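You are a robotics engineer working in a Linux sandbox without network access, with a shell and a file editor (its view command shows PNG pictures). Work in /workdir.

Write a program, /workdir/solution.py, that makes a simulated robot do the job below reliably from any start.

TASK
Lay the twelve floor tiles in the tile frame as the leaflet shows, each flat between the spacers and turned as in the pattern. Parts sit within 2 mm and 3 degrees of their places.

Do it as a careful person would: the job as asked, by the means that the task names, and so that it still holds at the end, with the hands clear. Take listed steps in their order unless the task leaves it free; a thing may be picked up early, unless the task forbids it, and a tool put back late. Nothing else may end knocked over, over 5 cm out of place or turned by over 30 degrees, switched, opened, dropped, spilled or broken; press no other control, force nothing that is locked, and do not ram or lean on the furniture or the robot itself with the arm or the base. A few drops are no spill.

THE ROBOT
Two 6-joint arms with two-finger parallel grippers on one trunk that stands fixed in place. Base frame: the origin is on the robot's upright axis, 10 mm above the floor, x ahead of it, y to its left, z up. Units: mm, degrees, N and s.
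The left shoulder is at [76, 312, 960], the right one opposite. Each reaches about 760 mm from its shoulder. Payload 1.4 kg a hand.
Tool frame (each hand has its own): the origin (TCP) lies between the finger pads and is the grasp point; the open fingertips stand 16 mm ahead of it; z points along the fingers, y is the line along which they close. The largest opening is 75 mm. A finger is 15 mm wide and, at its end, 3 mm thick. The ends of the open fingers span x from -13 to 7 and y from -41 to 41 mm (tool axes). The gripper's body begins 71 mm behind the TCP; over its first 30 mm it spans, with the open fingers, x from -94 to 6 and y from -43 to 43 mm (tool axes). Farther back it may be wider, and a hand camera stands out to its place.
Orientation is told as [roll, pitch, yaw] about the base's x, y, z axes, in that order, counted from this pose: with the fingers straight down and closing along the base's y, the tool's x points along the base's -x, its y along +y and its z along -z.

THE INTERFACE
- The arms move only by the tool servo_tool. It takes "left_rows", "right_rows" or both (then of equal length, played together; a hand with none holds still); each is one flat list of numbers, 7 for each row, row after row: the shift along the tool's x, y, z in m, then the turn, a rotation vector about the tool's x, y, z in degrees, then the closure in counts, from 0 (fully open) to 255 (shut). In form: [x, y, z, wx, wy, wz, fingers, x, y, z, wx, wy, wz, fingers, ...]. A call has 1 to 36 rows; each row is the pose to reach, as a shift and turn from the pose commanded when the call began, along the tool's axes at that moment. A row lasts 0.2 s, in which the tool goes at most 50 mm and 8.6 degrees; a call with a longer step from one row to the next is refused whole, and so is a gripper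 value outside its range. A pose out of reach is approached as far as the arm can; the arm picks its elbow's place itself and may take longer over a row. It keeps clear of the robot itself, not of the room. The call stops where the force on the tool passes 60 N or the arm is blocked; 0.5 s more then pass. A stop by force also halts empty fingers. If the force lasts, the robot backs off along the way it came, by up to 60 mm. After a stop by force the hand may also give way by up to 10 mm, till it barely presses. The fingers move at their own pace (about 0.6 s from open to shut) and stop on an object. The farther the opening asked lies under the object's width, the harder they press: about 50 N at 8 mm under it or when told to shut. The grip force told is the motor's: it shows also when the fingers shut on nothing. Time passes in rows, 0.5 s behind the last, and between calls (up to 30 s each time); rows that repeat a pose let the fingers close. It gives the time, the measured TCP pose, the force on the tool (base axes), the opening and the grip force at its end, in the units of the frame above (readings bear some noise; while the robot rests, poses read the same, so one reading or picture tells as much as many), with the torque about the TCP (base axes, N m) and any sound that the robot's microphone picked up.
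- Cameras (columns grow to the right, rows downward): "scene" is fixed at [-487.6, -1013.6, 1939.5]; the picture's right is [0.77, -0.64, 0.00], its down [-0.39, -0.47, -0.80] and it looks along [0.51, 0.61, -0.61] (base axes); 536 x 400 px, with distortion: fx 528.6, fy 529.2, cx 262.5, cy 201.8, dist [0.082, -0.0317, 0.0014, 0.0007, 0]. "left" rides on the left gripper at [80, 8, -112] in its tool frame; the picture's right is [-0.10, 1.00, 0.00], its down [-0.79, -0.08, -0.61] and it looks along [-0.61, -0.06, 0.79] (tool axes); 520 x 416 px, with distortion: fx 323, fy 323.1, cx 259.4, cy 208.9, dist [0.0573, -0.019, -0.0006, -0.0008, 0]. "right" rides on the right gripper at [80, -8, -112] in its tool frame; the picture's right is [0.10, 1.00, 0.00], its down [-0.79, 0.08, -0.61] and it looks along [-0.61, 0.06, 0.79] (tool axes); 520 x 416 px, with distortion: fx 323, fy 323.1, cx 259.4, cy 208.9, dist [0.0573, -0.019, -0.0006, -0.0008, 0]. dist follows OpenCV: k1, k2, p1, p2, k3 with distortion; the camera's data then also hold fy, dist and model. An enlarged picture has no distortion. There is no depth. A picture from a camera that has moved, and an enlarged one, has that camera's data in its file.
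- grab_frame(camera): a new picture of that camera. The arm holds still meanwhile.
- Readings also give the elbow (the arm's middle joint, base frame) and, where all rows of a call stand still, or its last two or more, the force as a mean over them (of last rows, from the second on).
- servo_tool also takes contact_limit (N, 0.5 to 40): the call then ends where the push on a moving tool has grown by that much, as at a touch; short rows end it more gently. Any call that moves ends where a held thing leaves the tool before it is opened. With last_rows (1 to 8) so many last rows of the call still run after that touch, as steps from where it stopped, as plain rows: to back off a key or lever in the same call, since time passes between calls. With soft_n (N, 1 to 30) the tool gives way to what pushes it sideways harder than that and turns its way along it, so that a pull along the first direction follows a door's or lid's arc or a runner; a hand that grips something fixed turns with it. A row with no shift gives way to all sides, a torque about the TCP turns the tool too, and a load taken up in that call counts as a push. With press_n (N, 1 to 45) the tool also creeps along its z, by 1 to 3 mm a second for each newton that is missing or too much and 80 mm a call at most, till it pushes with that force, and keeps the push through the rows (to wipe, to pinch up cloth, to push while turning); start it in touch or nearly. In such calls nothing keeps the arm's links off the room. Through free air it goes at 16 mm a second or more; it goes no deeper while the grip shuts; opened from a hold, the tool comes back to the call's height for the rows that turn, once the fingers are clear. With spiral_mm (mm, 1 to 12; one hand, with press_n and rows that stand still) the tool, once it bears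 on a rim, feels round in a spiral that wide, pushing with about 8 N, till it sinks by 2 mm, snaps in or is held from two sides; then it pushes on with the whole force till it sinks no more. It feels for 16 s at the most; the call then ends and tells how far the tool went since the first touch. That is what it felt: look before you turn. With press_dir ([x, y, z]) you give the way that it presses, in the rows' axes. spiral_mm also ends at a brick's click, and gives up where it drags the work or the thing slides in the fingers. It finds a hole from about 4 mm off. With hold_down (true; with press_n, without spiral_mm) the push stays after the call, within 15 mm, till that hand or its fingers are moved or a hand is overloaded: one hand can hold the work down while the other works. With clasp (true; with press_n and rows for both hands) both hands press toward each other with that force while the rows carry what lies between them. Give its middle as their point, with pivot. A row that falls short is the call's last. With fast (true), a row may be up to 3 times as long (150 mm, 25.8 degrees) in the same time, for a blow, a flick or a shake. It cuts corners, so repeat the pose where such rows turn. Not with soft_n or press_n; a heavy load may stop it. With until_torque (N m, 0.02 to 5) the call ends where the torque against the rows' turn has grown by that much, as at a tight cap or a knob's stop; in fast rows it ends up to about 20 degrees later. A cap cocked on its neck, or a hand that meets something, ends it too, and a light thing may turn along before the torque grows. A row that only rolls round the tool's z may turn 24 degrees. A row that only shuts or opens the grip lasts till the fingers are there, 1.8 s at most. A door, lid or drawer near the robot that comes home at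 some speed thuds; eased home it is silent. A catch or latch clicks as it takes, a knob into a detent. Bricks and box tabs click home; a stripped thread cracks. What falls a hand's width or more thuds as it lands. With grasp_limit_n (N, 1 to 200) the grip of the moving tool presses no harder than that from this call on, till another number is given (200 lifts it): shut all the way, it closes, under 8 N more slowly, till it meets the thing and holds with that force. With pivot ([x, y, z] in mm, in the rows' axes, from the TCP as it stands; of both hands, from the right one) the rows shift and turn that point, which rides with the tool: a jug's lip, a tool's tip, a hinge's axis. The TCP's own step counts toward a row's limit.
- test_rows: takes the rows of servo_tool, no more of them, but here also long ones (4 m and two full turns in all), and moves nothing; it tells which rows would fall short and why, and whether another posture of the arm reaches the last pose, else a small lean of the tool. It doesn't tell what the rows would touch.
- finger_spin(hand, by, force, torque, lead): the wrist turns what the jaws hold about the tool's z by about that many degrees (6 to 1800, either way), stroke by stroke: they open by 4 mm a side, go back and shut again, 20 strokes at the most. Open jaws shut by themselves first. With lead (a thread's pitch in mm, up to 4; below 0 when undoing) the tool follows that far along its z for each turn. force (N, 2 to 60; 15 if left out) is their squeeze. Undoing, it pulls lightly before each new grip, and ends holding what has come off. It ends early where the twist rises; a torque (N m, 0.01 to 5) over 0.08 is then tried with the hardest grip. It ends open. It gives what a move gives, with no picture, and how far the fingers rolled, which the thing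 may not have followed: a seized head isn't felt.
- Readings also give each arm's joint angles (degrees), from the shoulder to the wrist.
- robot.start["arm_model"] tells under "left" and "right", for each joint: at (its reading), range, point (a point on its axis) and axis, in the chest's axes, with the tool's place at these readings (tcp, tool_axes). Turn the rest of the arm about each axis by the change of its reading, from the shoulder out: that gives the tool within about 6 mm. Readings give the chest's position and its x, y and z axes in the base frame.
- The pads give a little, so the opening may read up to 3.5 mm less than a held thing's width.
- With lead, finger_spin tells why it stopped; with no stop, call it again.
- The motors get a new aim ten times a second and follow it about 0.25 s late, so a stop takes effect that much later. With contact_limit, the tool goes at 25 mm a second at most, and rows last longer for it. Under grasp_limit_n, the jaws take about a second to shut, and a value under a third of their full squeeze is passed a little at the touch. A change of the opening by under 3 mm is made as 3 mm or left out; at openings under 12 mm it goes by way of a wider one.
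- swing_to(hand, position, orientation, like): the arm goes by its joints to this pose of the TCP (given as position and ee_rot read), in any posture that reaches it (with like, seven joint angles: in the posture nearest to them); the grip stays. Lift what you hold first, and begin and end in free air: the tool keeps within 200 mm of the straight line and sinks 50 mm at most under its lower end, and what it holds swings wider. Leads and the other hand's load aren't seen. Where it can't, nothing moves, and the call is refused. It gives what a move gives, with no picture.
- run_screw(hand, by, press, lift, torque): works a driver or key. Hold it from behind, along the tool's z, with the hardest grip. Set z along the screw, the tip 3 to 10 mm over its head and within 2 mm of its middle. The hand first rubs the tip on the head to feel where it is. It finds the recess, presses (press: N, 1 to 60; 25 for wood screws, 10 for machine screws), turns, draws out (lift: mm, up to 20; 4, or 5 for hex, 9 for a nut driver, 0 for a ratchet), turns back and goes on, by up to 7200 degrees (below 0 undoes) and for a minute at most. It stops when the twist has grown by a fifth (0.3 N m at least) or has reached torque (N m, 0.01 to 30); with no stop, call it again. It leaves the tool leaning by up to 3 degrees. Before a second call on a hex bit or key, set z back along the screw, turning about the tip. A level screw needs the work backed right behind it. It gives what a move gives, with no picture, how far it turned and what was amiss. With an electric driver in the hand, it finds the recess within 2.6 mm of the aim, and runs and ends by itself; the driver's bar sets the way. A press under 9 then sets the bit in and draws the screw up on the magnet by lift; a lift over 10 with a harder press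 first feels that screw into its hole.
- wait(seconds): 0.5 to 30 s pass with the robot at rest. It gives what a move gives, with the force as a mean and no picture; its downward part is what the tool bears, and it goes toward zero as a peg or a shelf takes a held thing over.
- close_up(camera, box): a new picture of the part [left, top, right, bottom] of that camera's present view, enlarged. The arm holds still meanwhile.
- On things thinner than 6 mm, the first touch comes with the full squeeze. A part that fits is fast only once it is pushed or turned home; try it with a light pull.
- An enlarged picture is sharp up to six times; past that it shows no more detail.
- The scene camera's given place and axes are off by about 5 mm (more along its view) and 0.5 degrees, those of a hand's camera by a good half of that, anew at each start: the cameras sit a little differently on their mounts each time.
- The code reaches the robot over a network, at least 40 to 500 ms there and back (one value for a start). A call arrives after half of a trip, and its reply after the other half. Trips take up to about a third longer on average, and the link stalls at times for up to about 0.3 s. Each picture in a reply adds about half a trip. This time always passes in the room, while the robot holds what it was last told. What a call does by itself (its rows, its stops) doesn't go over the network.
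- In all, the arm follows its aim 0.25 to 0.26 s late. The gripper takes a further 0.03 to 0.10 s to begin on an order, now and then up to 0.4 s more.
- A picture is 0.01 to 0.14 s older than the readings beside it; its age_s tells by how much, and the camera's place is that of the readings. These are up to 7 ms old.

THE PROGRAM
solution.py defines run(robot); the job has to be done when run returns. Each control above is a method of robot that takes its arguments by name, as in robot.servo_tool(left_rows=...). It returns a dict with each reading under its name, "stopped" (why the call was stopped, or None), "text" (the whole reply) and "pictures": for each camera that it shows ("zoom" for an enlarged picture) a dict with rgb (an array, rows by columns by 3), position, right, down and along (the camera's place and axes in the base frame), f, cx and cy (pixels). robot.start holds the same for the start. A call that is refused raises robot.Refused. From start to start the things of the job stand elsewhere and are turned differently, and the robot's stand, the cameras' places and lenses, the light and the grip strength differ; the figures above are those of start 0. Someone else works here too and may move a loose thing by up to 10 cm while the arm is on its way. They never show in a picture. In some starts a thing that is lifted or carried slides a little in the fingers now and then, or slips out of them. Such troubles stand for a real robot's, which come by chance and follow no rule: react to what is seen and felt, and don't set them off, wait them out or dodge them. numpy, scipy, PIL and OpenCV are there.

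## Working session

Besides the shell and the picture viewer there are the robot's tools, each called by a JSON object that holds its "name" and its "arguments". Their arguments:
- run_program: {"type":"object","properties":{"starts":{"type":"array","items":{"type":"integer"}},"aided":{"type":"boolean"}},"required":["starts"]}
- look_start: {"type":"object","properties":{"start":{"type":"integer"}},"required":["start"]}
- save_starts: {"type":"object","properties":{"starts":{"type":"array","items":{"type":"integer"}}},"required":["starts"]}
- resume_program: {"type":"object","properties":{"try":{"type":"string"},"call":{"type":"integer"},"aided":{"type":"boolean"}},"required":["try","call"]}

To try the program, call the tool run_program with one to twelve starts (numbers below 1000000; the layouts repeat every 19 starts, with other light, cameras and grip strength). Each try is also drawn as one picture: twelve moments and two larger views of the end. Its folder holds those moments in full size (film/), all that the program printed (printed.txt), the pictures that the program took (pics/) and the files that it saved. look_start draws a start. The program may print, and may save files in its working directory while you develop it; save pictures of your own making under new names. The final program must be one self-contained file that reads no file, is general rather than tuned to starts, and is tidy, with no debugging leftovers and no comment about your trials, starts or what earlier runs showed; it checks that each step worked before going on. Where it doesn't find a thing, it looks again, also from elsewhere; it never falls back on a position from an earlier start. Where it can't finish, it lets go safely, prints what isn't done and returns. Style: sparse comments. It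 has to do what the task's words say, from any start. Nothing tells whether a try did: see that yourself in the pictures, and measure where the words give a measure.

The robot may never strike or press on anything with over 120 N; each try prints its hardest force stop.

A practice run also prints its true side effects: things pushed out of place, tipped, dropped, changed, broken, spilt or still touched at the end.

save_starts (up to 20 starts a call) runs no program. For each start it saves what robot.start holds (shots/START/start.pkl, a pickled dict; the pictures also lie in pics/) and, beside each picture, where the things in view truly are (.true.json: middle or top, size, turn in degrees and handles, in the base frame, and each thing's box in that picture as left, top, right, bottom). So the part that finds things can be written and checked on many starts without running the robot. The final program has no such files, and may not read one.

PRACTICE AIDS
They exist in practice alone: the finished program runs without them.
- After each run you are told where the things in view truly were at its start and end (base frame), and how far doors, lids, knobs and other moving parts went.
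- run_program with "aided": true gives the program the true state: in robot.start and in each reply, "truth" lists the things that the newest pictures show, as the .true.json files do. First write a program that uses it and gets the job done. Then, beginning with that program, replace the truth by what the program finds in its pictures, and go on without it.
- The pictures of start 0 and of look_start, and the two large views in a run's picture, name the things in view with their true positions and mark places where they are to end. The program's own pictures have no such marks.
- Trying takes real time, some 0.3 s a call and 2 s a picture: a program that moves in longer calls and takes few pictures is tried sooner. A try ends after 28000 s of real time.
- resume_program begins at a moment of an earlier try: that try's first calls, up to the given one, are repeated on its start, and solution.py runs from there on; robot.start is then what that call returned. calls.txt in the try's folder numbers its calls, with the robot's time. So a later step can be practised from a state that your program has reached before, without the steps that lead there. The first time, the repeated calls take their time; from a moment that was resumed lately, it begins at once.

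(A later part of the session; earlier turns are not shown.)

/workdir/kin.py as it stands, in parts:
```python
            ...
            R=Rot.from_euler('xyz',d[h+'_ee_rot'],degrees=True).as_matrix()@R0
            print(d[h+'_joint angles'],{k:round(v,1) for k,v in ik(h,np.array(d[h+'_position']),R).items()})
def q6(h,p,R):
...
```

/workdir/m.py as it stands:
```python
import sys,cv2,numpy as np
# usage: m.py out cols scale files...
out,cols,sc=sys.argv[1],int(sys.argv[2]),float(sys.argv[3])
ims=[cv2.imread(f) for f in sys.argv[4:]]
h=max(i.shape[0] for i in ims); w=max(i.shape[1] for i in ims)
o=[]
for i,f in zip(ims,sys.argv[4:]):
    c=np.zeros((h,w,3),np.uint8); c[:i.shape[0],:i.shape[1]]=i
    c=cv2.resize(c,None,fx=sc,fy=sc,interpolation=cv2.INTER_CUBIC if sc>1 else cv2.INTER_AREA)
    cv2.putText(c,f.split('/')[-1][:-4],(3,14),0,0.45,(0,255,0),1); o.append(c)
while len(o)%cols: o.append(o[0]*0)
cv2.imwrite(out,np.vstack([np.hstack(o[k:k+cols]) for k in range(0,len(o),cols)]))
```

View /workdir/v/a.png

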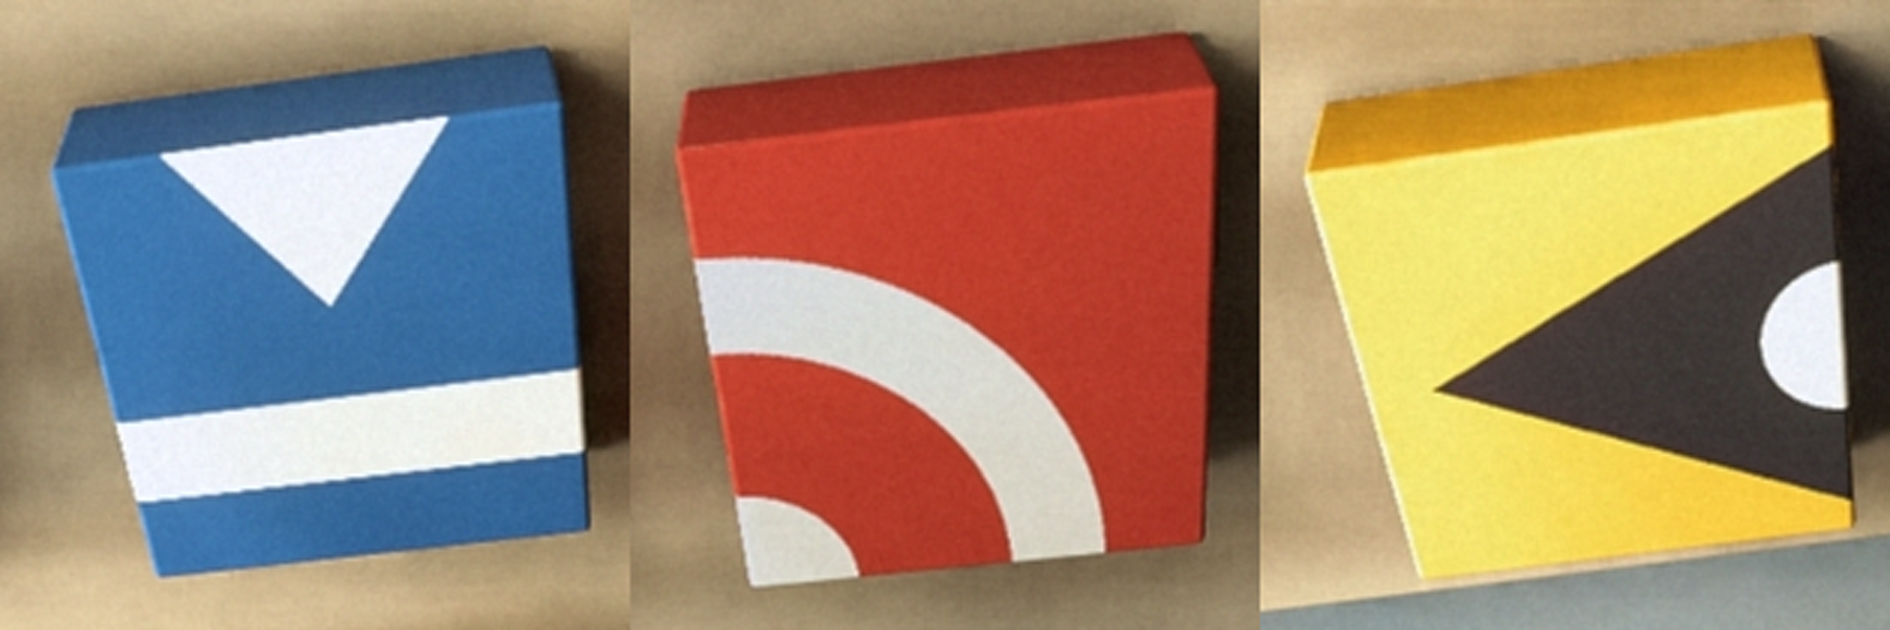

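```bash
cd /workdir; python3 - <<'E'
import cv2,numpy as np
im=cv2.imread('v/a.png')
C=[[(53,169),(563,99),(590,528),(159,577)],[(677,149),(1217,86),(1204,540),(751,587)],[(1306,173),(1831,99),(1854,526),(1422,578)]]
P=[[(160,156),(448,117),(331,307),(117,423),(578,369),(137,503),(584,451)],[(695,259),(712,354),(736,497),(860,576),(1014,562),(1105,552)],[(1435,390),(1832,147),(1851,498),(1838,261),(1846,408),(1760,342)]]
for c,p in zip(C,P):
    H=cv2.getPerspectiveTransform(np.float32(c),np.float32([(-24.5,-24.5),(24.5,-24.5),(24.5,24.5),(-24.5,24.5)]))
    print(np.round(cv2.perspectiveTransform(np.float32([p]),H)[0],1).tolist())
E
python3 m.py v/a.png 4 0.95 $(ls runs/006_start8/pics/*zoom.png | sed -n '15,22p;47,58p' | head -16)
```

```text
[[-14.0, -24.299999237060547], [13.699999809265137, -24.299999237060547], [-0.10000000149011612, -6.300000190734863], [-24.700000762939453, 4.0], [24.299999237060547, 4.300000190734863], [-24.799999237060547, 14.300000190734863], [24.399999618530273, 14.399999618530273]]
[[-24.600000381469727, -13.699999809265137], [-24.5, -3.700000047683716], [-24.5, 13.0], [-12.600000381469727, 24.5], [4.099999904632568, 24.799999237060547], [13.899999618530273, 24.700000762939453]]
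[[-17.700000762939453, 0.4000000059604645], [24.399999618530273, -19.899999618530273], [24.299999237060547, 20.600000381469727], [24.299999237060547, -8.199999809265137], [24.299999237060547, 8.899999618530273], [16.0, -0.30000001192092896]]
```

View /workdir/v/a.png

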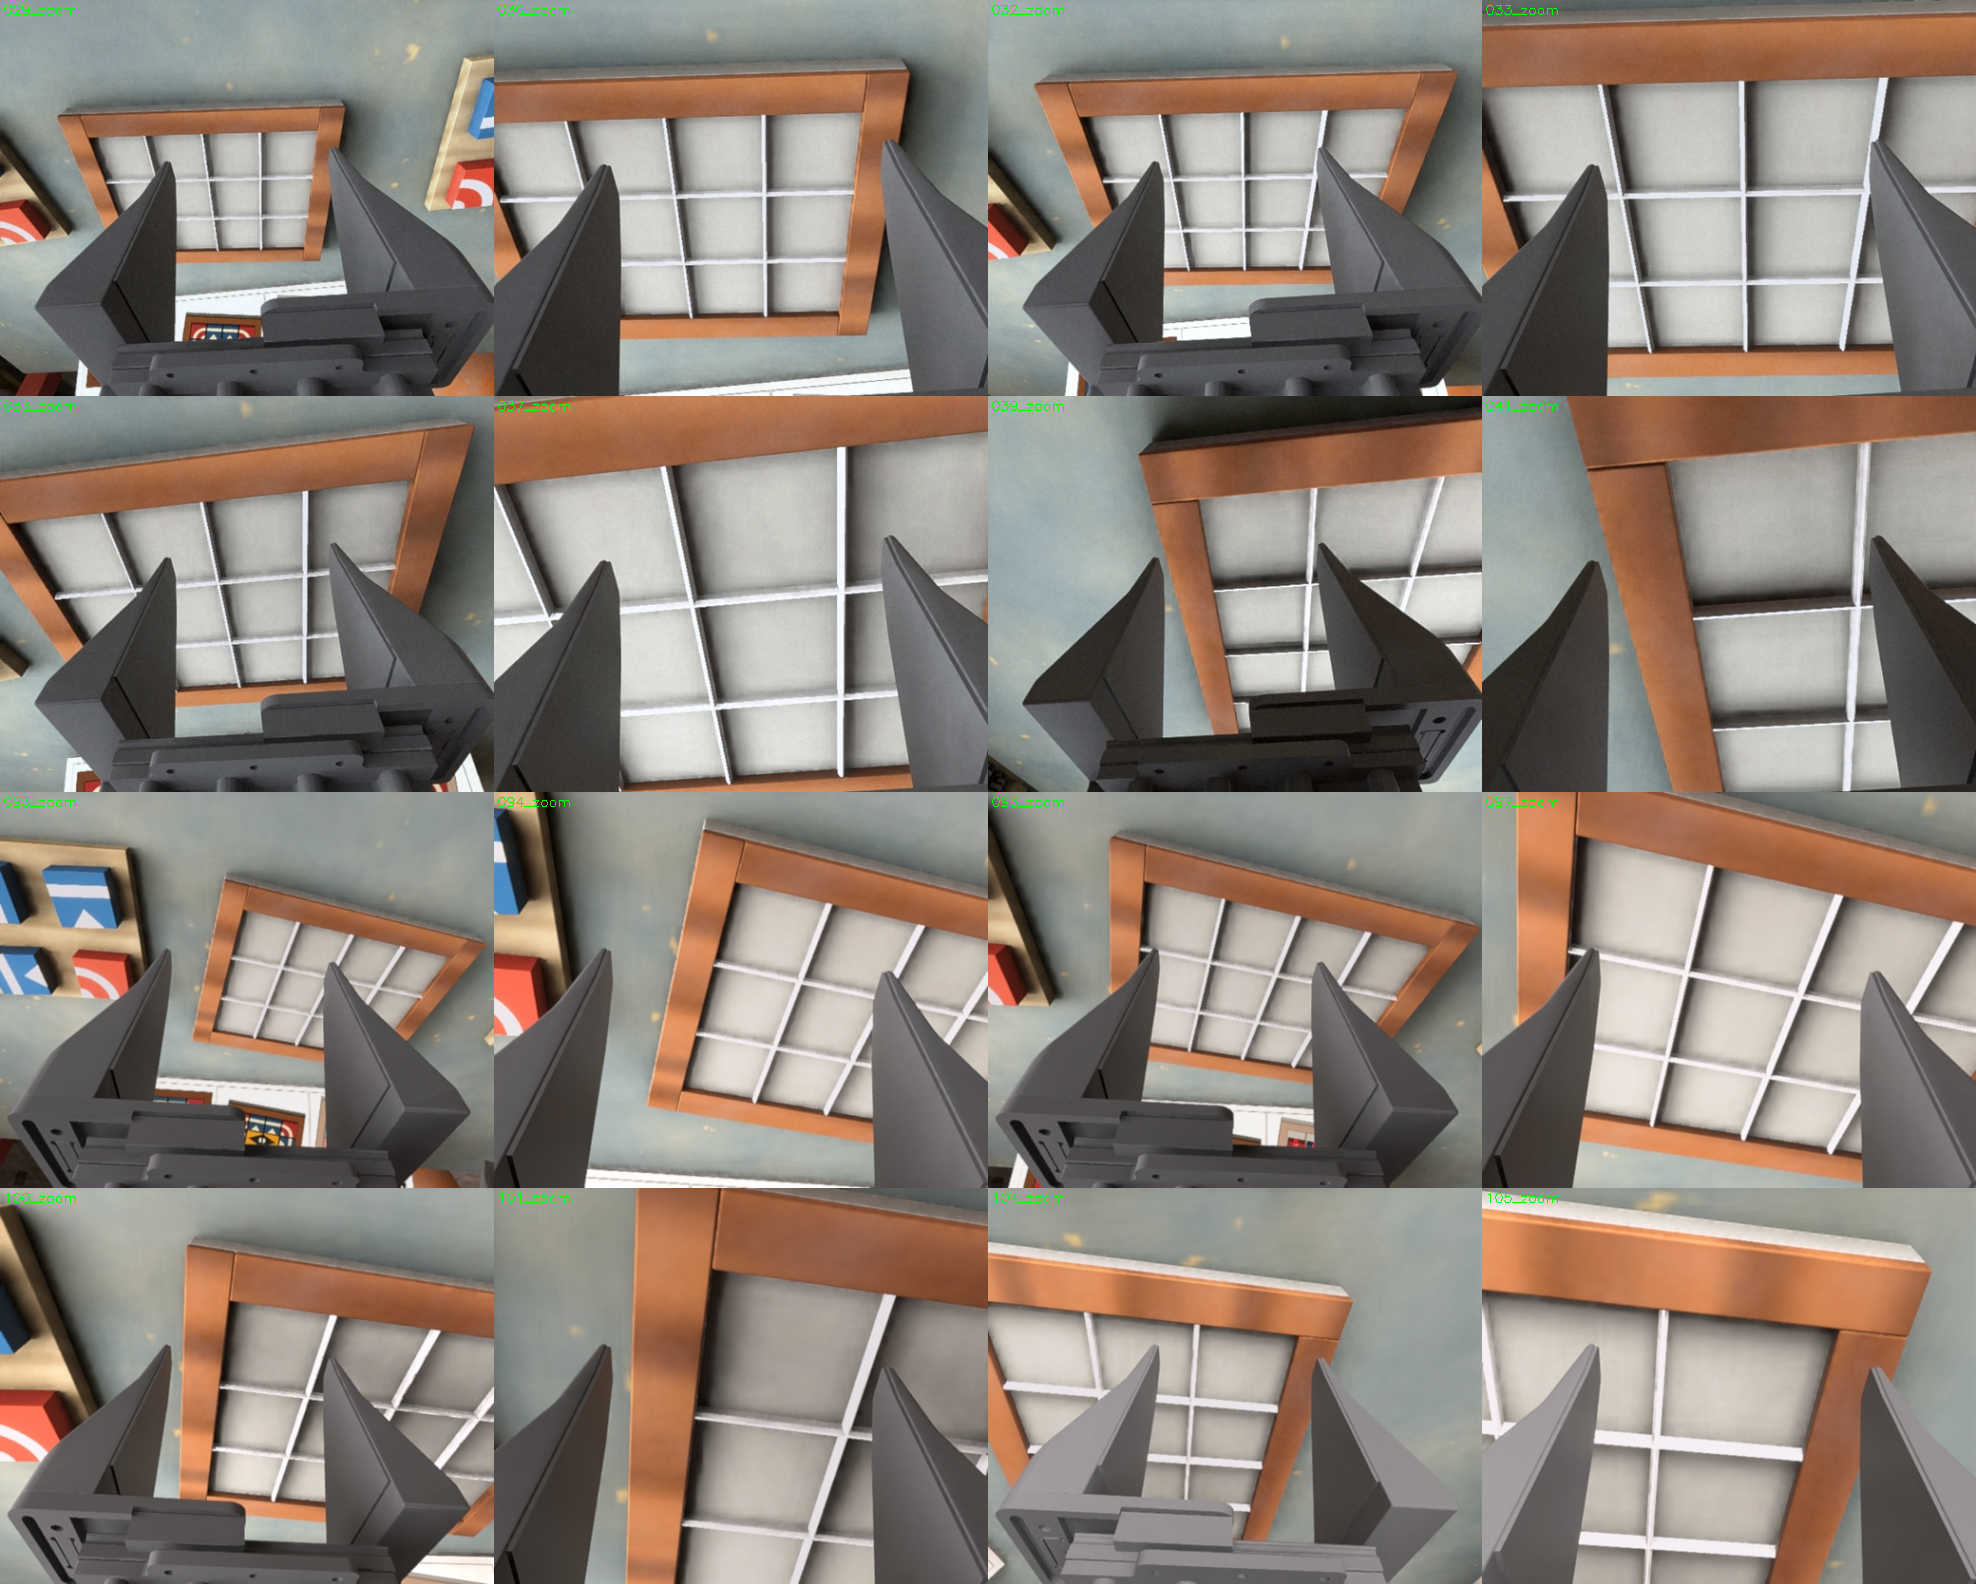

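```bash
cd /workdir; cat > calib.py <<'E'
import numpy as np, cv2, pickle
from scipy.spatial.transform import Rotation as Rot
from scipy.ndimage import map_coordinates, gaussian_filter1d
from scipy.optimize import least_squares
np.set_printoptions(precision=2,suppress=True,linewidth=200)
def H(R=np.eye(3),p=(0,0,0)):
    T=np.eye(4); T[:3,:3]=R; T[:3,3]=p; return T
def rz(a): return Rot.from_euler('z',a,degrees=True).as_matrix()
def tw(v): return H(Rot.from_rotvec(v[3:],degrees=True).as_matrix(),v[:3])
def ap(T,X): return X@T[:3,:3].T+T[:3,3]
inv=np.linalg.inv
class View:
    def __init__(s,p):
        s.im=p['rgb'].astype(np.float32); s.f,s.c=p['f'],np.array([p['cx'],p['cy']])
        u,_,v=np.linalg.svd(np.array([p['right'],p['down'],p['along']]).T); s.T=H(u@v,p['position'])
        r,g,b=s.im[...,0],s.im[...,1],s.im[...,2]
        s.ch={'white':s.im.min(2),'lum':s.im.mean(2),'orange':r-b,'red':r-g,'blue':b-r,'yellow':r-b,'r':r}
    def px(s,X): return s.c+s.f*X[:,:2]/X[:,2:]
    def show(s): return s.im[...,::-1].astype(np.uint8).copy()
def seg(a,b,side,ch,n):
    a,b=np.array(a,float),np.array(b,float); t=(np.arange(n)+.5)[:,None]/n
    return [(x,(b-a)/np.linalg.norm(b-a),np.array(side,float),ch) for x in a+(b-a)*t]
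FG=dict(a=126,b=99.5,ai=105,bi=78.5,bed=-9,sp=-3,w=1,pitch=53,ob=-9)
def frame_edges(g,c):
    E=[]
    for ax,(o,i,o2,i2) in enumerate(((g['a'],g['ai'],99.5,78.5),(g['b'],g['bi'],126,105))):
        def v(u,w,z): return (u,w,z) if ax==0 else (w,u,z)
        for s in (-1,1):
            if s*c[ax]<(126,99.5)[ax]: E+=seg(v(s*o,-o2+3,0),v(s*o,o2-3,0),v(-s,0,-1),'orange',40)
            else: E+=seg(v(s*o,-o2+3,g['ob']),v(s*o,o2-3,g['ob']),v(-s,0,1),'orange',40)
            if s*c[ax]>(105,78.5)[ax]: E+=seg(v(s*i,-i2+3,0),v(s*i,i2-3,0),v(s,0,-1),'orange',40)
            else: E+=seg(v(s*i,-i2+3,g['bed']),v(s*i,i2-3,g['bed']),v(s,0,1),'orange',40)
        n,m=((4,3),(3,4))[ax]
        for k in range(1,n):
            u=(k-n/2)*g['pitch']; u0=(k-n/2)*53
            for j in range(m):
                w=(j-(m-1)/2)*53
                for s in (-1,1):
                    if s*(c[ax]-u0)<1: E+=seg(v(u+s*g['w'],w-19,g['sp']),v(u+s*g['w'],w+19,g['sp']),v(-s,0,-1),'lum',9)
    return E
def search(V,To,E,rad,mask=None):
    P=np.array([e[0] for e in E]);D=np.array([e[1] for e in E]);S=np.array([e[2] for e in E]);C=np.array([e[3] for e in E])
    X=ap(To,P); u=V.px(X); t=V.px(ap(To,P+.1*D))-u; n=np.c_[-t[:,1],t[:,0]]; n/=np.linalg.norm(n,axis=1)[:,None]
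    n*=np.sign(((V.px(ap(To,P+.1*S))-u)*n).sum(1))[:,None]; t=np.c_[-n[:,1],n[:,0]]
    k=np.arange(-rad-3,rad+3.1,.5); ok=(u>4).all(1)&(u[:,0]<515)&(u[:,1]<411)&(X[:,2]>20)
    if mask is not None: ok[ok]&=mask[u[ok,1].astype(int),u[ok,0].astype(int)]==0
    prof=np.zeros((len(P),len(k)))
    for c in set(C):
        m=C==c
        for o in (-1,0,1):
            q=u[m,None]+k[None,:,None]*n[m,None]+o*t[m,None]
            prof[m]+=map_coordinates(V.ch[c],[q[...,1],q[...,0]],order=1,mode='nearest')/3
    g=gaussian_filter1d(prof,1.6,axis=1,order=1)*2
    j=g[:,6:-6].argmax(1)+6; r=np.arange(len(P)); a,b,c=g[r,j-1],g[r,j],g[r,j+1]
    ok&=(b>4)&(b>=a)&(b>=c)
    d=k[j]+.5*np.clip(.5*(a-c)/np.minimum(a-2*b+c,-1e-6),-.5,.5)
    return ok,u+d[:,None]*n,n,P
def fit(V,To,edges,rads,mask=None):
    for rad in rads:
        E=edges(inv(To)[:3,3]); ok,u,n,P=search(V,To,E,rad,mask)
        if ok.sum()<20: return To,None
        f=lambda x:((V.px(ap(To@tw(x),P[ok]))-u[ok])*n[ok]).sum(1)
        s=least_squares(f,np.zeros(6),loss='cauchy',f_scale=max(.4,rad/6)); To=To@tw(s.x)
    return To,(ok,u,n,P,s.fun,E)
def gmask(V,hand):
    s=1 if hand=='left' else -1
    R=np.array([[-.1*s,1,0],[-.79,-.08*s,-.61],[-.61,-.06*s,.79]]); u,_,v=np.linalg.svd(R); Tc=inv(H((u@v).T,[80,8*s,-112]))
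    m=np.zeros((416,520),np.uint8)
    parts=[[(x,y,z) for x in(-94,9) for y in(-80,80) for z in(-100,-52)]]
    for k in(-1,1): parts.append([(x,k*y,z) for x,ys,z in((10,(33,44),20),(-10,(33,44),20),(10,(33,66),-55),(-80,(33,66),-50)) for y in ys])
    for p in parts:
        X=ap(Tc,np.array(p,float)); X[:,2]=np.maximum(X[:,2],10); cv2.fillConvexPoly(m,cv2.convexHull(V.px(X).astype(np.int32)),1)
    return m
def draw(V,To,res,mask=None):
    im=V.show()
    if mask is not None: im[mask>0]=im[mask>0]//2+60
    if res:
        ok,u,n,P,r,E=res
        for p,e in zip(V.px(ap(To,P[ok])),r): cv2.circle(im,(int(round(p[0])),int(round(p[1]))),1,(0,255,0) if abs(e)<.7 else (0,0,255),-1)
    return im
def mont(ims,cols,out):
    ims=list(ims)
    while len(ims)%cols: ims.append(ims[0]*0)
    cv2.imwrite(out,np.vstack([np.hstack(ims[k:k+cols]) for k in range(0,len(ims),cols)]))
def coarse(V,To,edges,mask,span=30):
    best=[]
    E=edges(inv(To)[:3,3]); P=np.array([e[0] for e in E]);S=np.array([e[2] for e in E]);C=np.array([e[3] for e in E]); S[:,2]=0
    o=C=='orange'; im=cv2.GaussianBlur(np.clip(V.ch['orange'],20,70),(0,0),2)
    for a in range(-8,9,2):
      for dx in range(-span,span+1,3):
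        for dy in range(-span,span+1,3):
            T=To@tw(np.array([dx,dy,0,0,0,a])); v=[]; good=True
            for s in(5,-5):
                u=V.px(ap(T,P[o]+s*S[o])).astype(int); g=(u>=0).all(1)&(u[:,0]<520)&(u[:,1]<416); u[~g]=0; good=good&g&(mask[u[:,1],u[:,0]]==0); v.append(im[u[:,1],u[:,0]])
            best.append((((v[0]-v[1])*good).sum(),T))
    return max(best,key=lambda b:b[0])[1]
E
cat > c1.py <<'E'
from calib import *
L=pickle.load(open('runs/006_start8/log.pkl','rb'))
F=H(rz(-95),[519,44,757]); ims=[]; out=[]; last=None
for e in L:
    if e['kind']=='move': mv=e; last=None if not(mv['cp'][0] in(488,480,472) and last is not None) else last; continue
    if e['tag']=='tile': continue
    V=View(e['d']['pictures']['zoom']); m=gmask(V,e['cam']); ed=lambda c:frame_edges(FG,c)
    To=inv(V.T)@F
    if last is None: To=coarse(V,To,ed,m); rads=(14,10,7,5,3,2,2)
    else: To=inv(V.T)@last; rads=(7,5,3,2,2)
    To,res=fit(V,To,ed,rads,m); last=V.T@To
    ims.append(draw(V,To,res,m)); out.append((V,To,m,mv))
    Tt=F@inv(To); print(len(ims)-1,e['cam'],V.f,res and (res[0].sum(),np.median(abs(res[4])).round(2)),'dpos',Tt[:3,3]-V.T[:3,3],'drot',Rot.from_matrix(Tt[:3,:3]@V.T[:3,:3].T).as_rotvec(degrees=True))
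pickle.dump(out,open('c1.pkl','wb'))
mont([ims[i] for i in (0,2,5,6,8,14,22,32,34,36,38,42)],4,'v/a.png')
E
python3 c1.py
```

```text
Traceback (most recent call last):
  File "/workdir/c1.py", line 12, in <module>
    ims.append(draw(V,To,res,m)); out.append((V,To,m,mv))
               ~~~~^^^^^^^^^^^^
  File "/workdir/calib.py", line 76, in draw
    if mask is not None: im[mask>0]=im[mask>0]//2+60
                                    ~~^^^^^^^^
IndexError: boolean index did not match indexed array along axis 0; size of axis is 417 but size of corresponding boolean axis is 416
```

View /workdir/v/a.png

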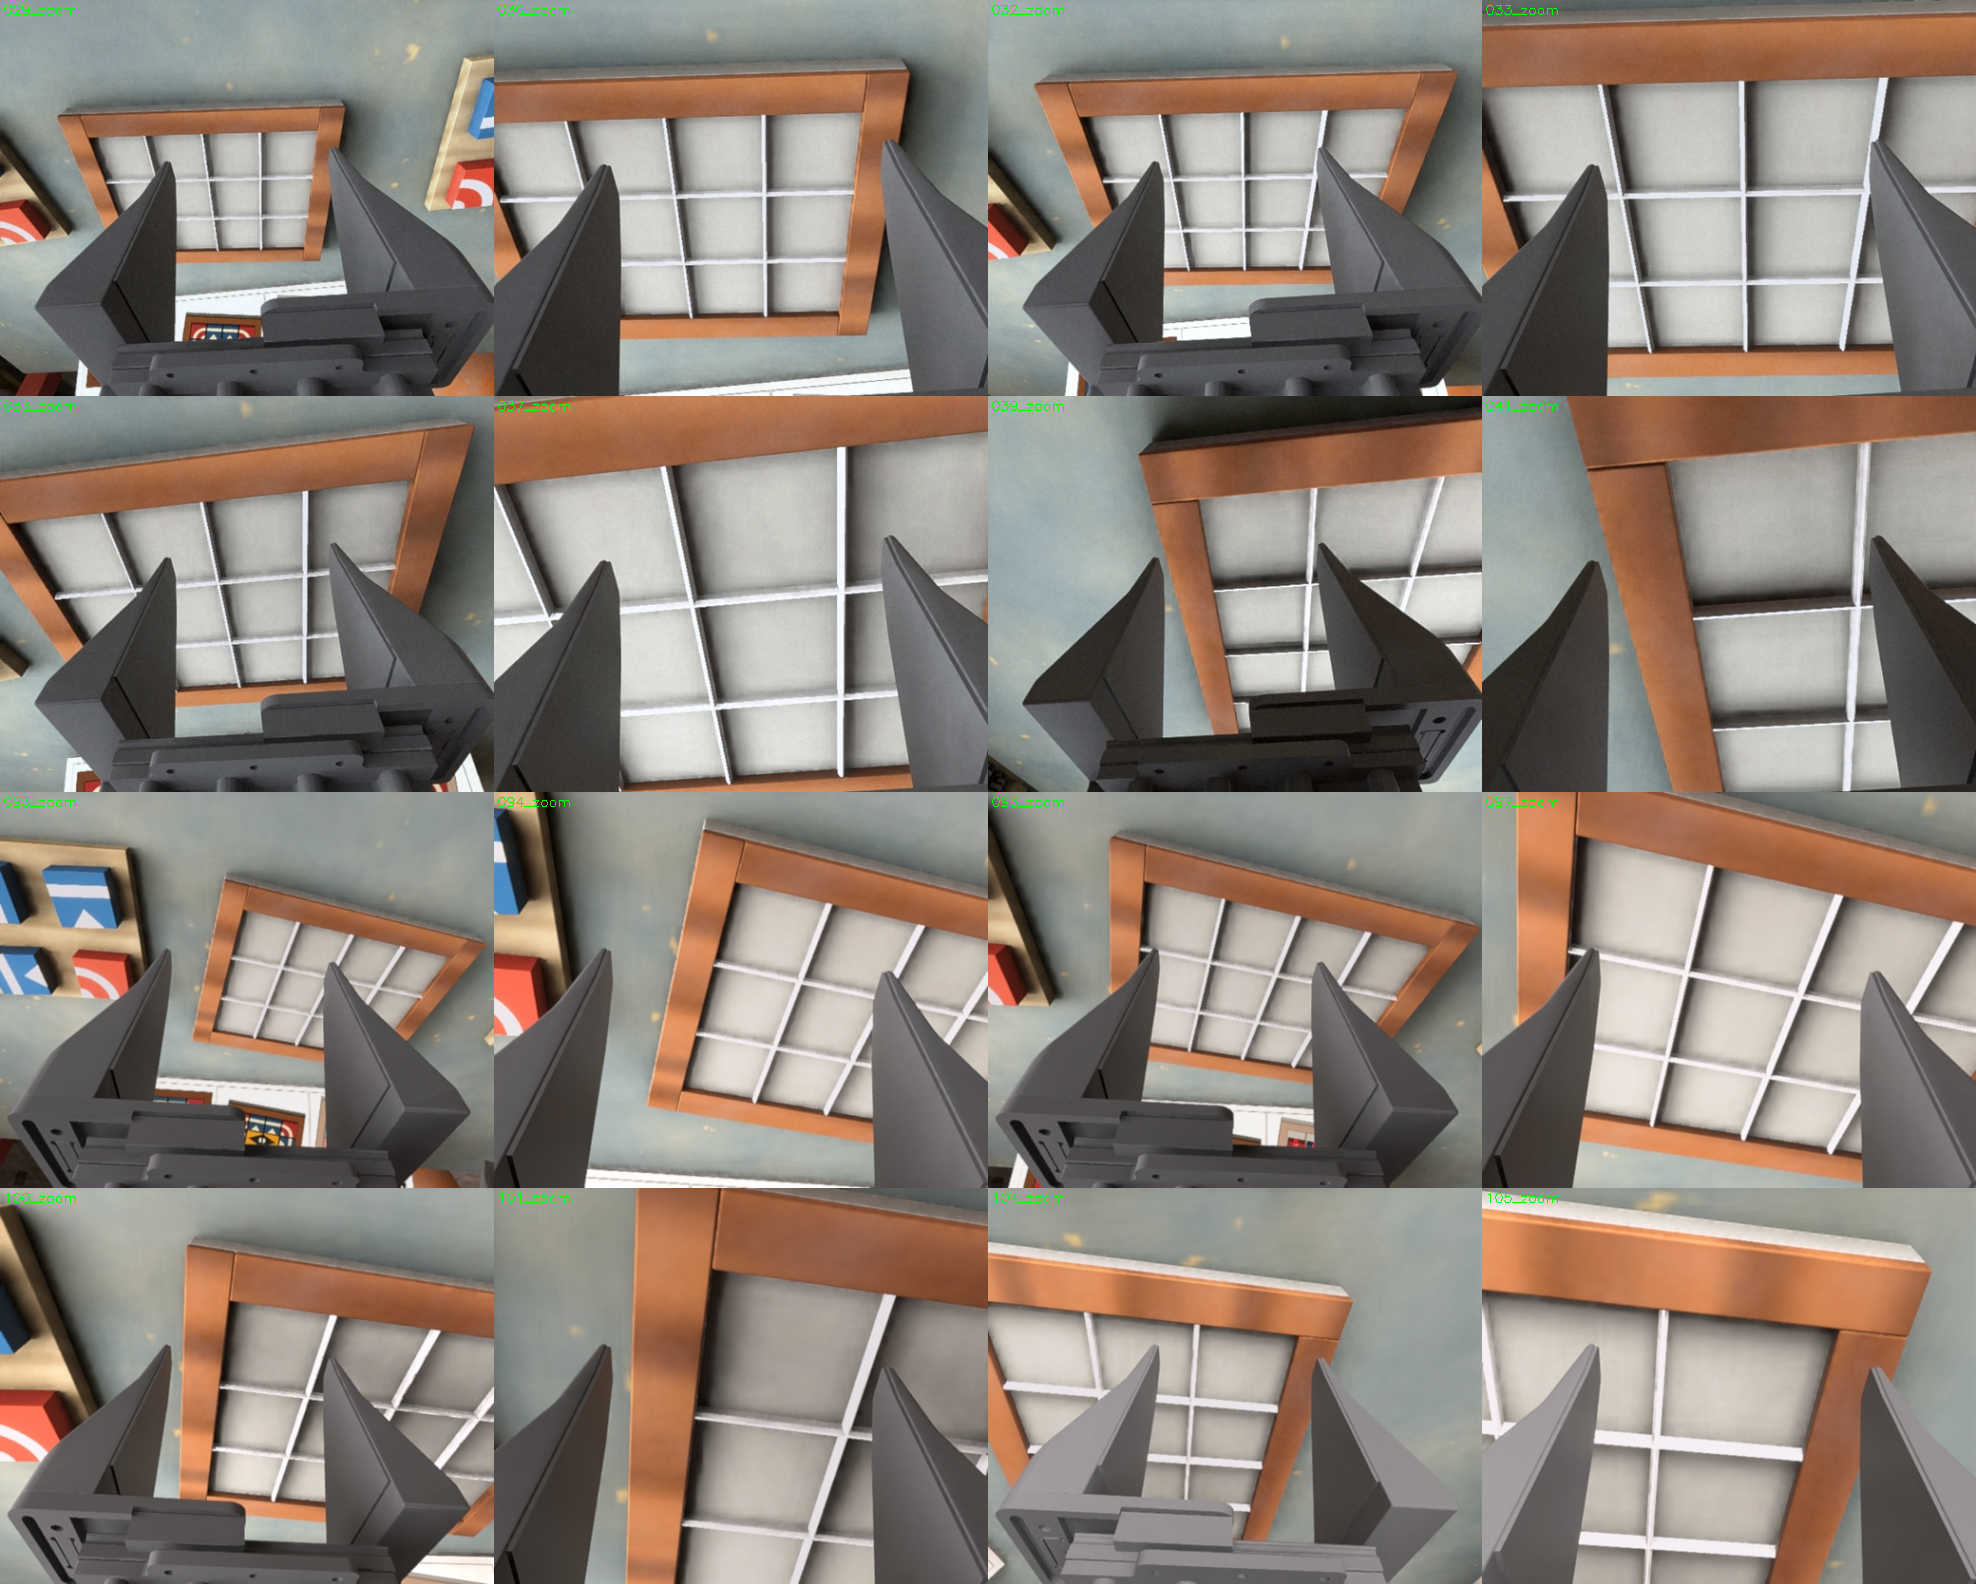

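```bash
cd /workdir; sed -i "s/s.im=p\['rgb'\].astype/s.im=p['rgb'][:416,:520].astype/" calib.py; python3 c1.py
```

```text
0 left 330.5 (np.int64(238), np.float64(0.37)) dpos [-7.84  6.68 -6.46] drot [-1.13 -1.9  -1.64]
1 left 566.2 (np.int64(201), np.float64(0.29)) dpos [-8.55 -0.46 -8.38] drot [-0.04 -2.2  -1.11]
2 left 330.5 (np.int64(207), np.float64(0.27)) dpos [4.48 1.84 2.49] drot [ 0.05  0.94 -1.16]
3 left 566.2 (np.int64(172), np.float64(0.19)) dpos [3.54 1.29 1.5 ] drot [ 0.17  0.64 -1.17]
4 left 330.5 (np.int64(157), np.float64(0.2)) dpos [-1.07  2.04  1.05] drot [-0.2   0.03 -1.26]
5 left 566.2 (np.int64(107), np.float64(0.1)) dpos [1.43 0.68 0.39] drot [ 0.1   0.37 -1.24]
6 left 330.5 (np.int64(124), np.float64(0.22)) dpos [11.56 -9.6  16.1 ] drot [ 5.77  2.44 -2.05]
7 left 566.2 (np.int64(69), np.float64(0.09)) dpos [23.47 -9.61 15.05] drot [ 5.59  5.94 -3.07]
8 left 330.5 (np.int64(147), np.float64(0.17)) dpos [-1.12 -2.59  0.45] drot [ 0.64 -0.25 -1.4 ]
9 left 566.2 (np.int64(84), np.float64(0.24)) dpos [ 2.5  -3.75 -0.55] drot [ 0.89  1.02 -1.87]
10 left 330.5 (np.int64(138), np.float64(0.13)) dpos [-0.47 -0.32  0.04] drot [ 0.34  0.05 -1.13]
11 left 566.2 (np.int64(79), np.float64(0.2)) dpos [ 2.76 -0.2  -1.54] drot [ 0.1   1.21 -1.42]
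12 left 330.5 (np.int64(136), np.float64(0.13)) dpos [ 0.36  0.56 -0.16] drot [ 0.31  0.09 -1.2 ]
13 left 566.2 (np.int64(79), np.float64(0.21)) dpos [ 3.31  0.68 -1.56] drot [ 0.17  1.2  -1.37]
14 left 330.5 (np.int64(144), np.float64(0.13)) dpos [4.51 2.46 0.21] drot [-0.34  0.52 -0.96]
15 left 566.2 (np.int64(58), np.float64(0.07)) dpos [ 5.39  2.08 -1.85] drot [-0.24  1.14 -1.02]
16 left 330.5 (np.int64(147), np.float64(0.14)) dpos [4.49 2.42 0.22] drot [-0.32  0.51 -0.96]
17 left 566.2 (np.int64(58), np.float64(0.08)) dpos [ 5.38  2.04 -1.81] drot [-0.23  1.13 -1.04]
18 left 330.5 (np.int64(142), np.float64(0.13)) dpos [4.53 2.78 0.11] drot [-0.36  0.54 -0.89]
19 left 566.2 (np.int64(57), np.float64(0.09)) dpos [ 5.54  2.04 -1.88] drot [-0.17  1.18 -1.05]
20 left 330.5 (np.int64(86), np.float64(0.12)) dpos [17.42  5.01 -2.7 ] drot [-1.16  3.66 -2.79]
21 left 566.2 (np.int64(78), np.float64(0.07)) dpos [-3.23 -5.12 15.14] drot [ 3.47 -0.39 -1.56]
22 left 426.8 (np.int64(116), np.float64(0.09)) dpos [ -6.18 -31.04  33.53] drot [12.01 -1.29 -1.25]
23 left 426.8 (np.int64(115), np.float64(0.09)) dpos [ -6.5  -33.75  34.73] drot [12.27 -1.12 -1.47]
24 left 426.8 (np.int64(115), np.float64(0.08)) dpos [ -5.76 -37.8   40.77] drot [13.44 -1.07 -1.52]
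25 left 426.8 (np.int64(114), np.float64(0.07)) dpos [ -5.58 -35.13  40.94] drot [13.46 -1.12 -1.26]
26 left 426.8 (np.int64(117), np.float64(0.1)) dpos [ -2.39 -37.25  36.42] drot [12.38 -0.64 -1.58]
27 left 426.8 (np.int64(113), np.float64(0.07)) dpos [ -3.43 -35.82  38.97] drot [13.11 -0.92 -1.33]
28 left 426.8 (np.int64(111), np.float64(0.08)) dpos [ -6.11 -35.19  43.56] drot [14.   -1.15 -1.25]
29 left 426.8 (np.int64(134), np.float64(0.1)) dpos [ -4.68 -36.77  40.47] drot [13.34 -1.11 -1.34]
30 left 426.8 (np.int64(117), np.float64(0.09)) dpos [ -6.87 -35.35  36.7 ] drot [12.62 -1.32 -1.16]
31 left 426.8 (np.int64(119), np.float64(0.08)) dpos [ -6.45 -37.25  36.91] drot [12.54 -1.14 -1.45]
32 right 330.5 (np.int64(254), np.float64(0.17)) dpos [-6.87 -7.4  -6.  ] drot [-0.25 -1.84  2.82]
33 right 566.2 (np.int64(198), np.float64(0.19)) dpos [-6.02 -4.87 -5.51] drot [-0.76 -1.7   2.71]
34 right 330.5 (np.int64(174), np.float64(0.2)) dpos [  5.05 -10.51  -1.94] drot [0.18 0.35 3.01]
35 right 566.2 (np.int64(152), np.float64(0.34)) dpos [ 6.88 -9.31  1.55] drot [-0.04  1.23  2.83]
36 right 330.5 (np.int64(134), np.float64(0.2)) dpos [10.92 -5.75  9.54] drot [-0.35  5.2   2.55]
37 right 566.2 (np.int64(94), np.float64(0.18)) dpos [ 8.83 -6.63  7.3 ] drot [-0.16  4.27  2.69]
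38 right 330.5 (np.int64(106), np.float64(0.11)) dpos [11.35 34.67 13.28] drot [-14.4    0.86   2.55]
39 right 566.2 (np.int64(67), np.float64(0.07)) dpos [12.06 37.56 12.9 ] drot [-15.4    1.15   2.6 ]
40 right 330.5 (np.int64(152), np.float64(0.18)) dpos [ 2.28 -7.87 -5.33] drot [-0.99 -0.12  3.22]
41 right 566.2 (np.int64(97), np.float64(0.28)) dpos [ 1.96 -7.82 -5.58] drot [-0.93 -0.24  3.09]
42 right 330.5 (np.int64(157), np.float64(0.29)) dpos [-1.25 -5.19 -3.18] drot [-2.18 -1.14  2.5 ]
43 right 566.2 (np.int64(84), np.float64(0.2)) dpos [-2.94 -4.64 -4.88] drot [-2.17 -1.76  2.24]
```

View /workdir/v/a.png

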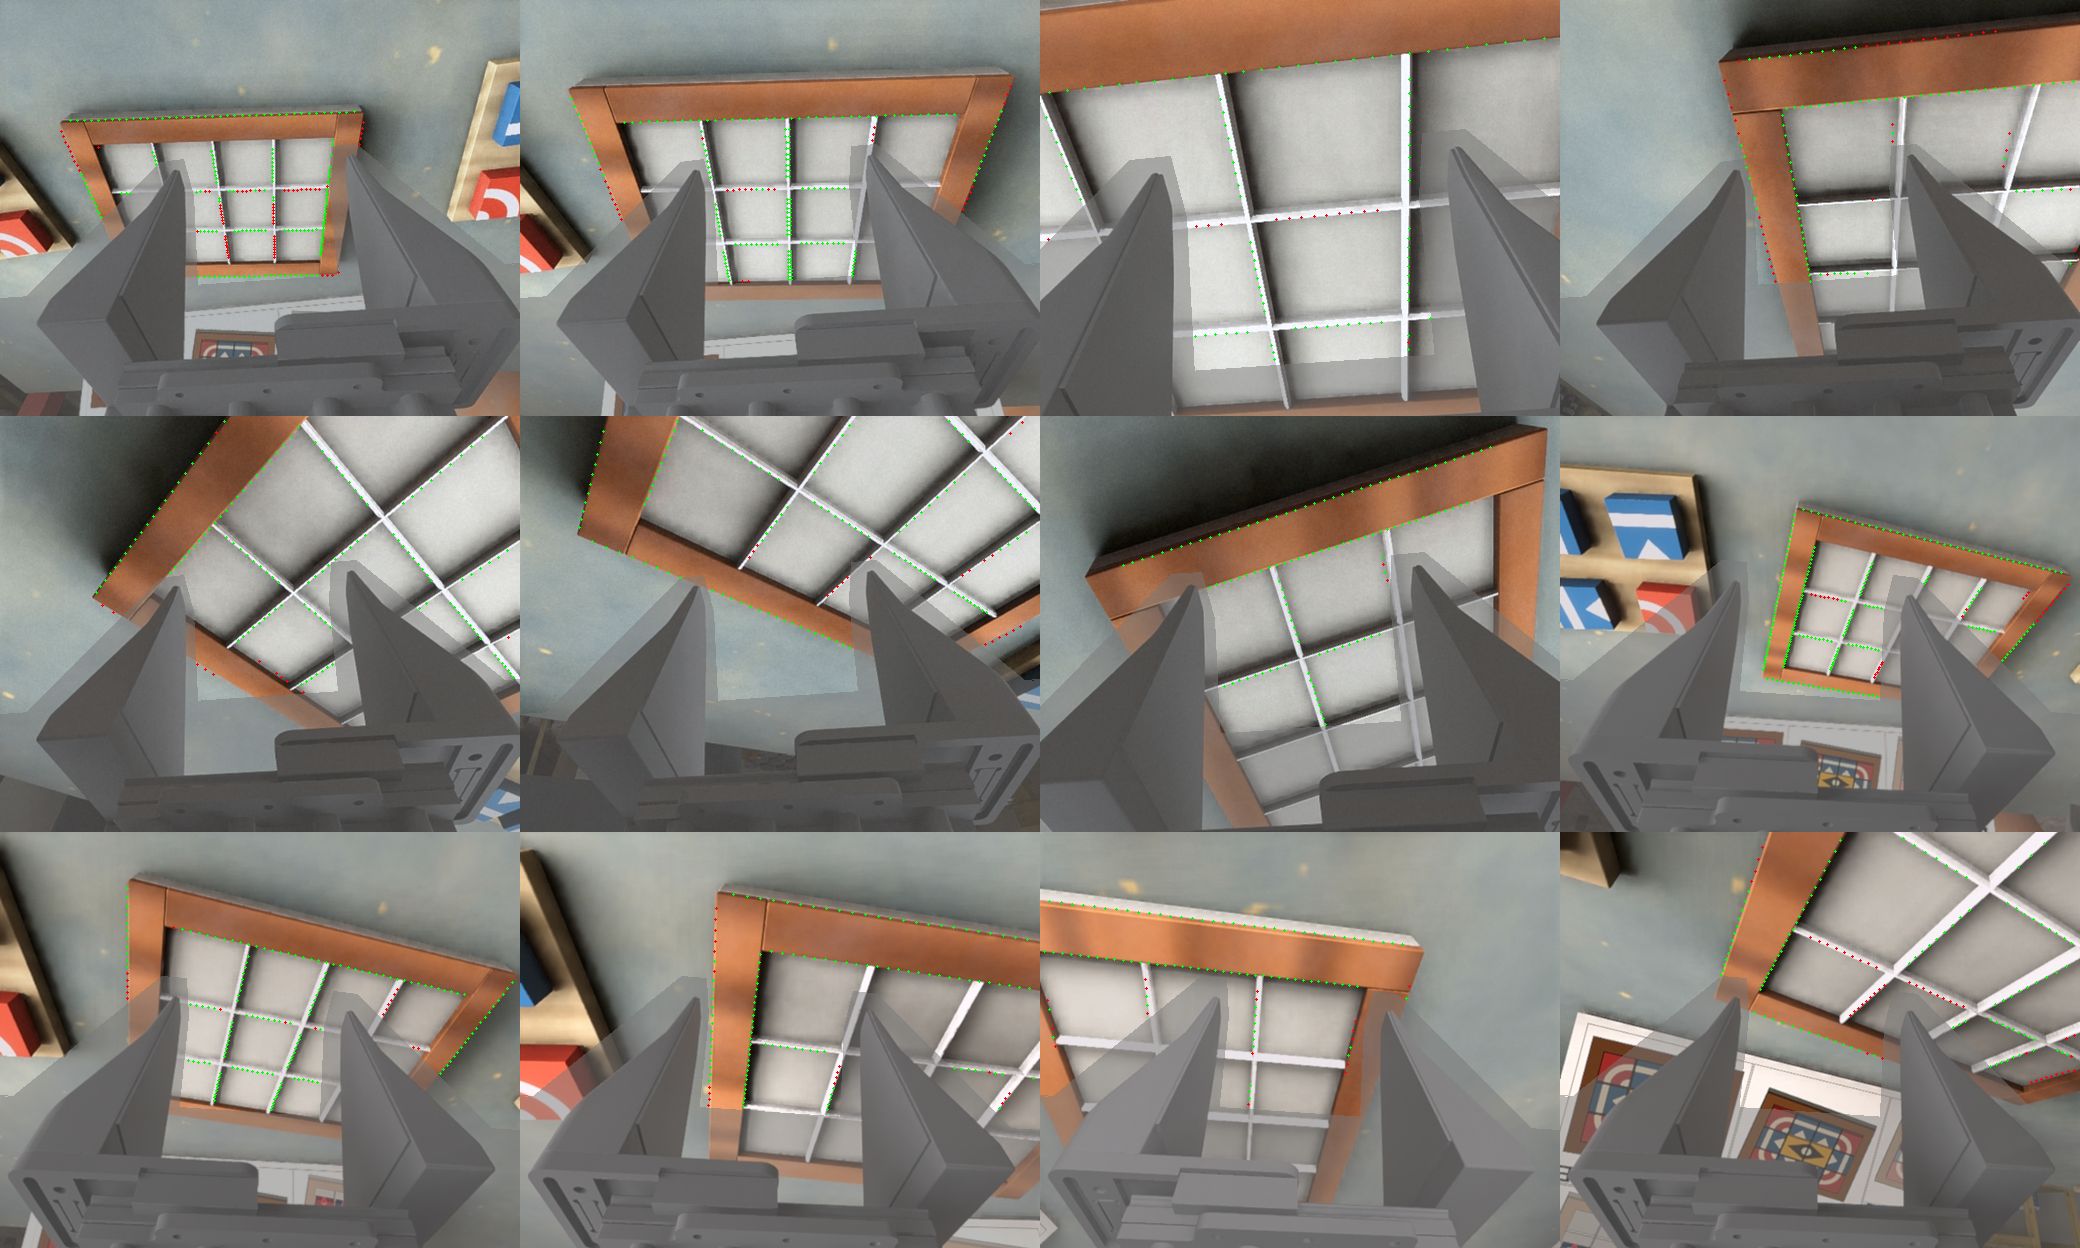

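```bash
cd /workdir; cat > c2.py <<'E'
from calib import *
out=pickle.load(open('c1.pkl','rb'))
sel=[0,1,2,3,4,5,8,9,10,14,15,32,33,34,35,40,41]
Vs=[out[i] for i in sel]; Ts=[o[1] for o in Vs]
keys=['b','ai','bi','bed','sp','w','pitch','ob']; g=dict(FG); g.update(bed=-7,ob=-7,sp=-2)
for rad in (6,5,4,3,3,2,2):
    obs=[]
    for (V,_,m,_),T in zip(Vs,Ts):
        c=inv(T)[:3,3]; ok,u,n,P=search(V,T,frame_edges(g,c),rad,m)
        dP=[np.array([e[0] for e in frame_edges({**g,k:g[k]+1},c)])-P for k in keys]
        obs.append((V,T,P[ok],u[ok],n[ok],np.array(dP)[:,ok]))
    def f(x):
        return np.concatenate([((V.px(ap(T@tw(x[8+6*i:14+6*i]),P+np.tensordot(x[:8],dP,1)))-u)*n).sum(1) for i,(V,T,P,u,n,dP) in enumerate(obs)])
    s=least_squares(f,np.zeros(8+6*len(obs)),loss='cauchy',f_scale=max(.3,rad/6),max_nfev=15)
    for i,k in enumerate(keys): g[k]+=s.x[i]
    Ts=[T@tw(s.x[8+6*i:14+6*i]) for i,T in enumerate(Ts)]
    print({k:round(v,2) for k,v in g.items()},len(s.fun),np.median(abs(s.fun)))
E
python3 c2.py
```

```text
{'a': 126, 'b': np.float64(99.51), 'ai': np.float64(105.17), 'bi': np.float64(78.47), 'bed': np.float64(-4.14), 'sp': np.float64(-1.08), 'w': np.float64(1.01), 'pitch': np.float64(53.03), 'ob': np.float64(-3.33)} 3377 0.19975754937884554
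{'a': 126, 'b': np.float64(99.47), 'ai': np.float64(105.07), 'bi': np.float64(78.61), 'bed': np.float64(-0.47), 'sp': np.float64(-1.01), 'w': np.float64(1.04), 'pitch': np.float64(53.11), 'ob': np.float64(-4.0)} 3468 0.14701411343886472
{'a': 126, 'b': np.float64(99.41), 'ai': np.float64(105.09), 'bi': np.float64(78.64), 'bed': np.float64(-0.25), 'sp': np.float64(-1.0), 'w': np.float64(1.03), 'pitch': np.float64(53.11), 'ob': np.float64(-4.23)} 3484 0.14523587181248326
{'a': 126, 'b': np.float64(99.43), 'ai': np.float64(105.09), 'bi': np.float64(78.61), 'bed': np.float64(-0.19), 'sp': np.float64(-0.97), 'w': np.float64(1.02), 'pitch': np.float64(53.12), 'ob': np.float64(-4.1)} 3446 0.1369934542942131
{'a': 126, 'b': np.float64(99.43), 'ai': np.float64(105.09), 'bi': np.float64(78.61), 'bed': np.float64(-0.18), 'sp': np.float64(-0.96), 'w': np.float64(1.02), 'pitch': np.float64(53.12), 'ob': np.float64(-4.08)} 3439 0.13637473520929325
{'a': 126, 'b': np.float64(99.39), 'ai': np.float64(105.09), 'bi': np.float64(78.61), 'bed': np.float64(-0.21), 'sp': np.float64(-0.98), 'w': np.float64(1.03), 'pitch': np.float64(53.12), 'ob': np.float64(-4.2)} 3423 0.12609216128139725
{'a': 126, 'b': np.float64(99.39), 'ai': np.float64(105.09), 'bi': np.float64(78.61), 'bed': np.float64(-0.21), 'sp': np.float64(-0.98), 'w': np.float64(1.03), 'pitch': np.float64(53.12), 'ob': np.float64(-4.2)} 3423 0.12619911075868087
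```

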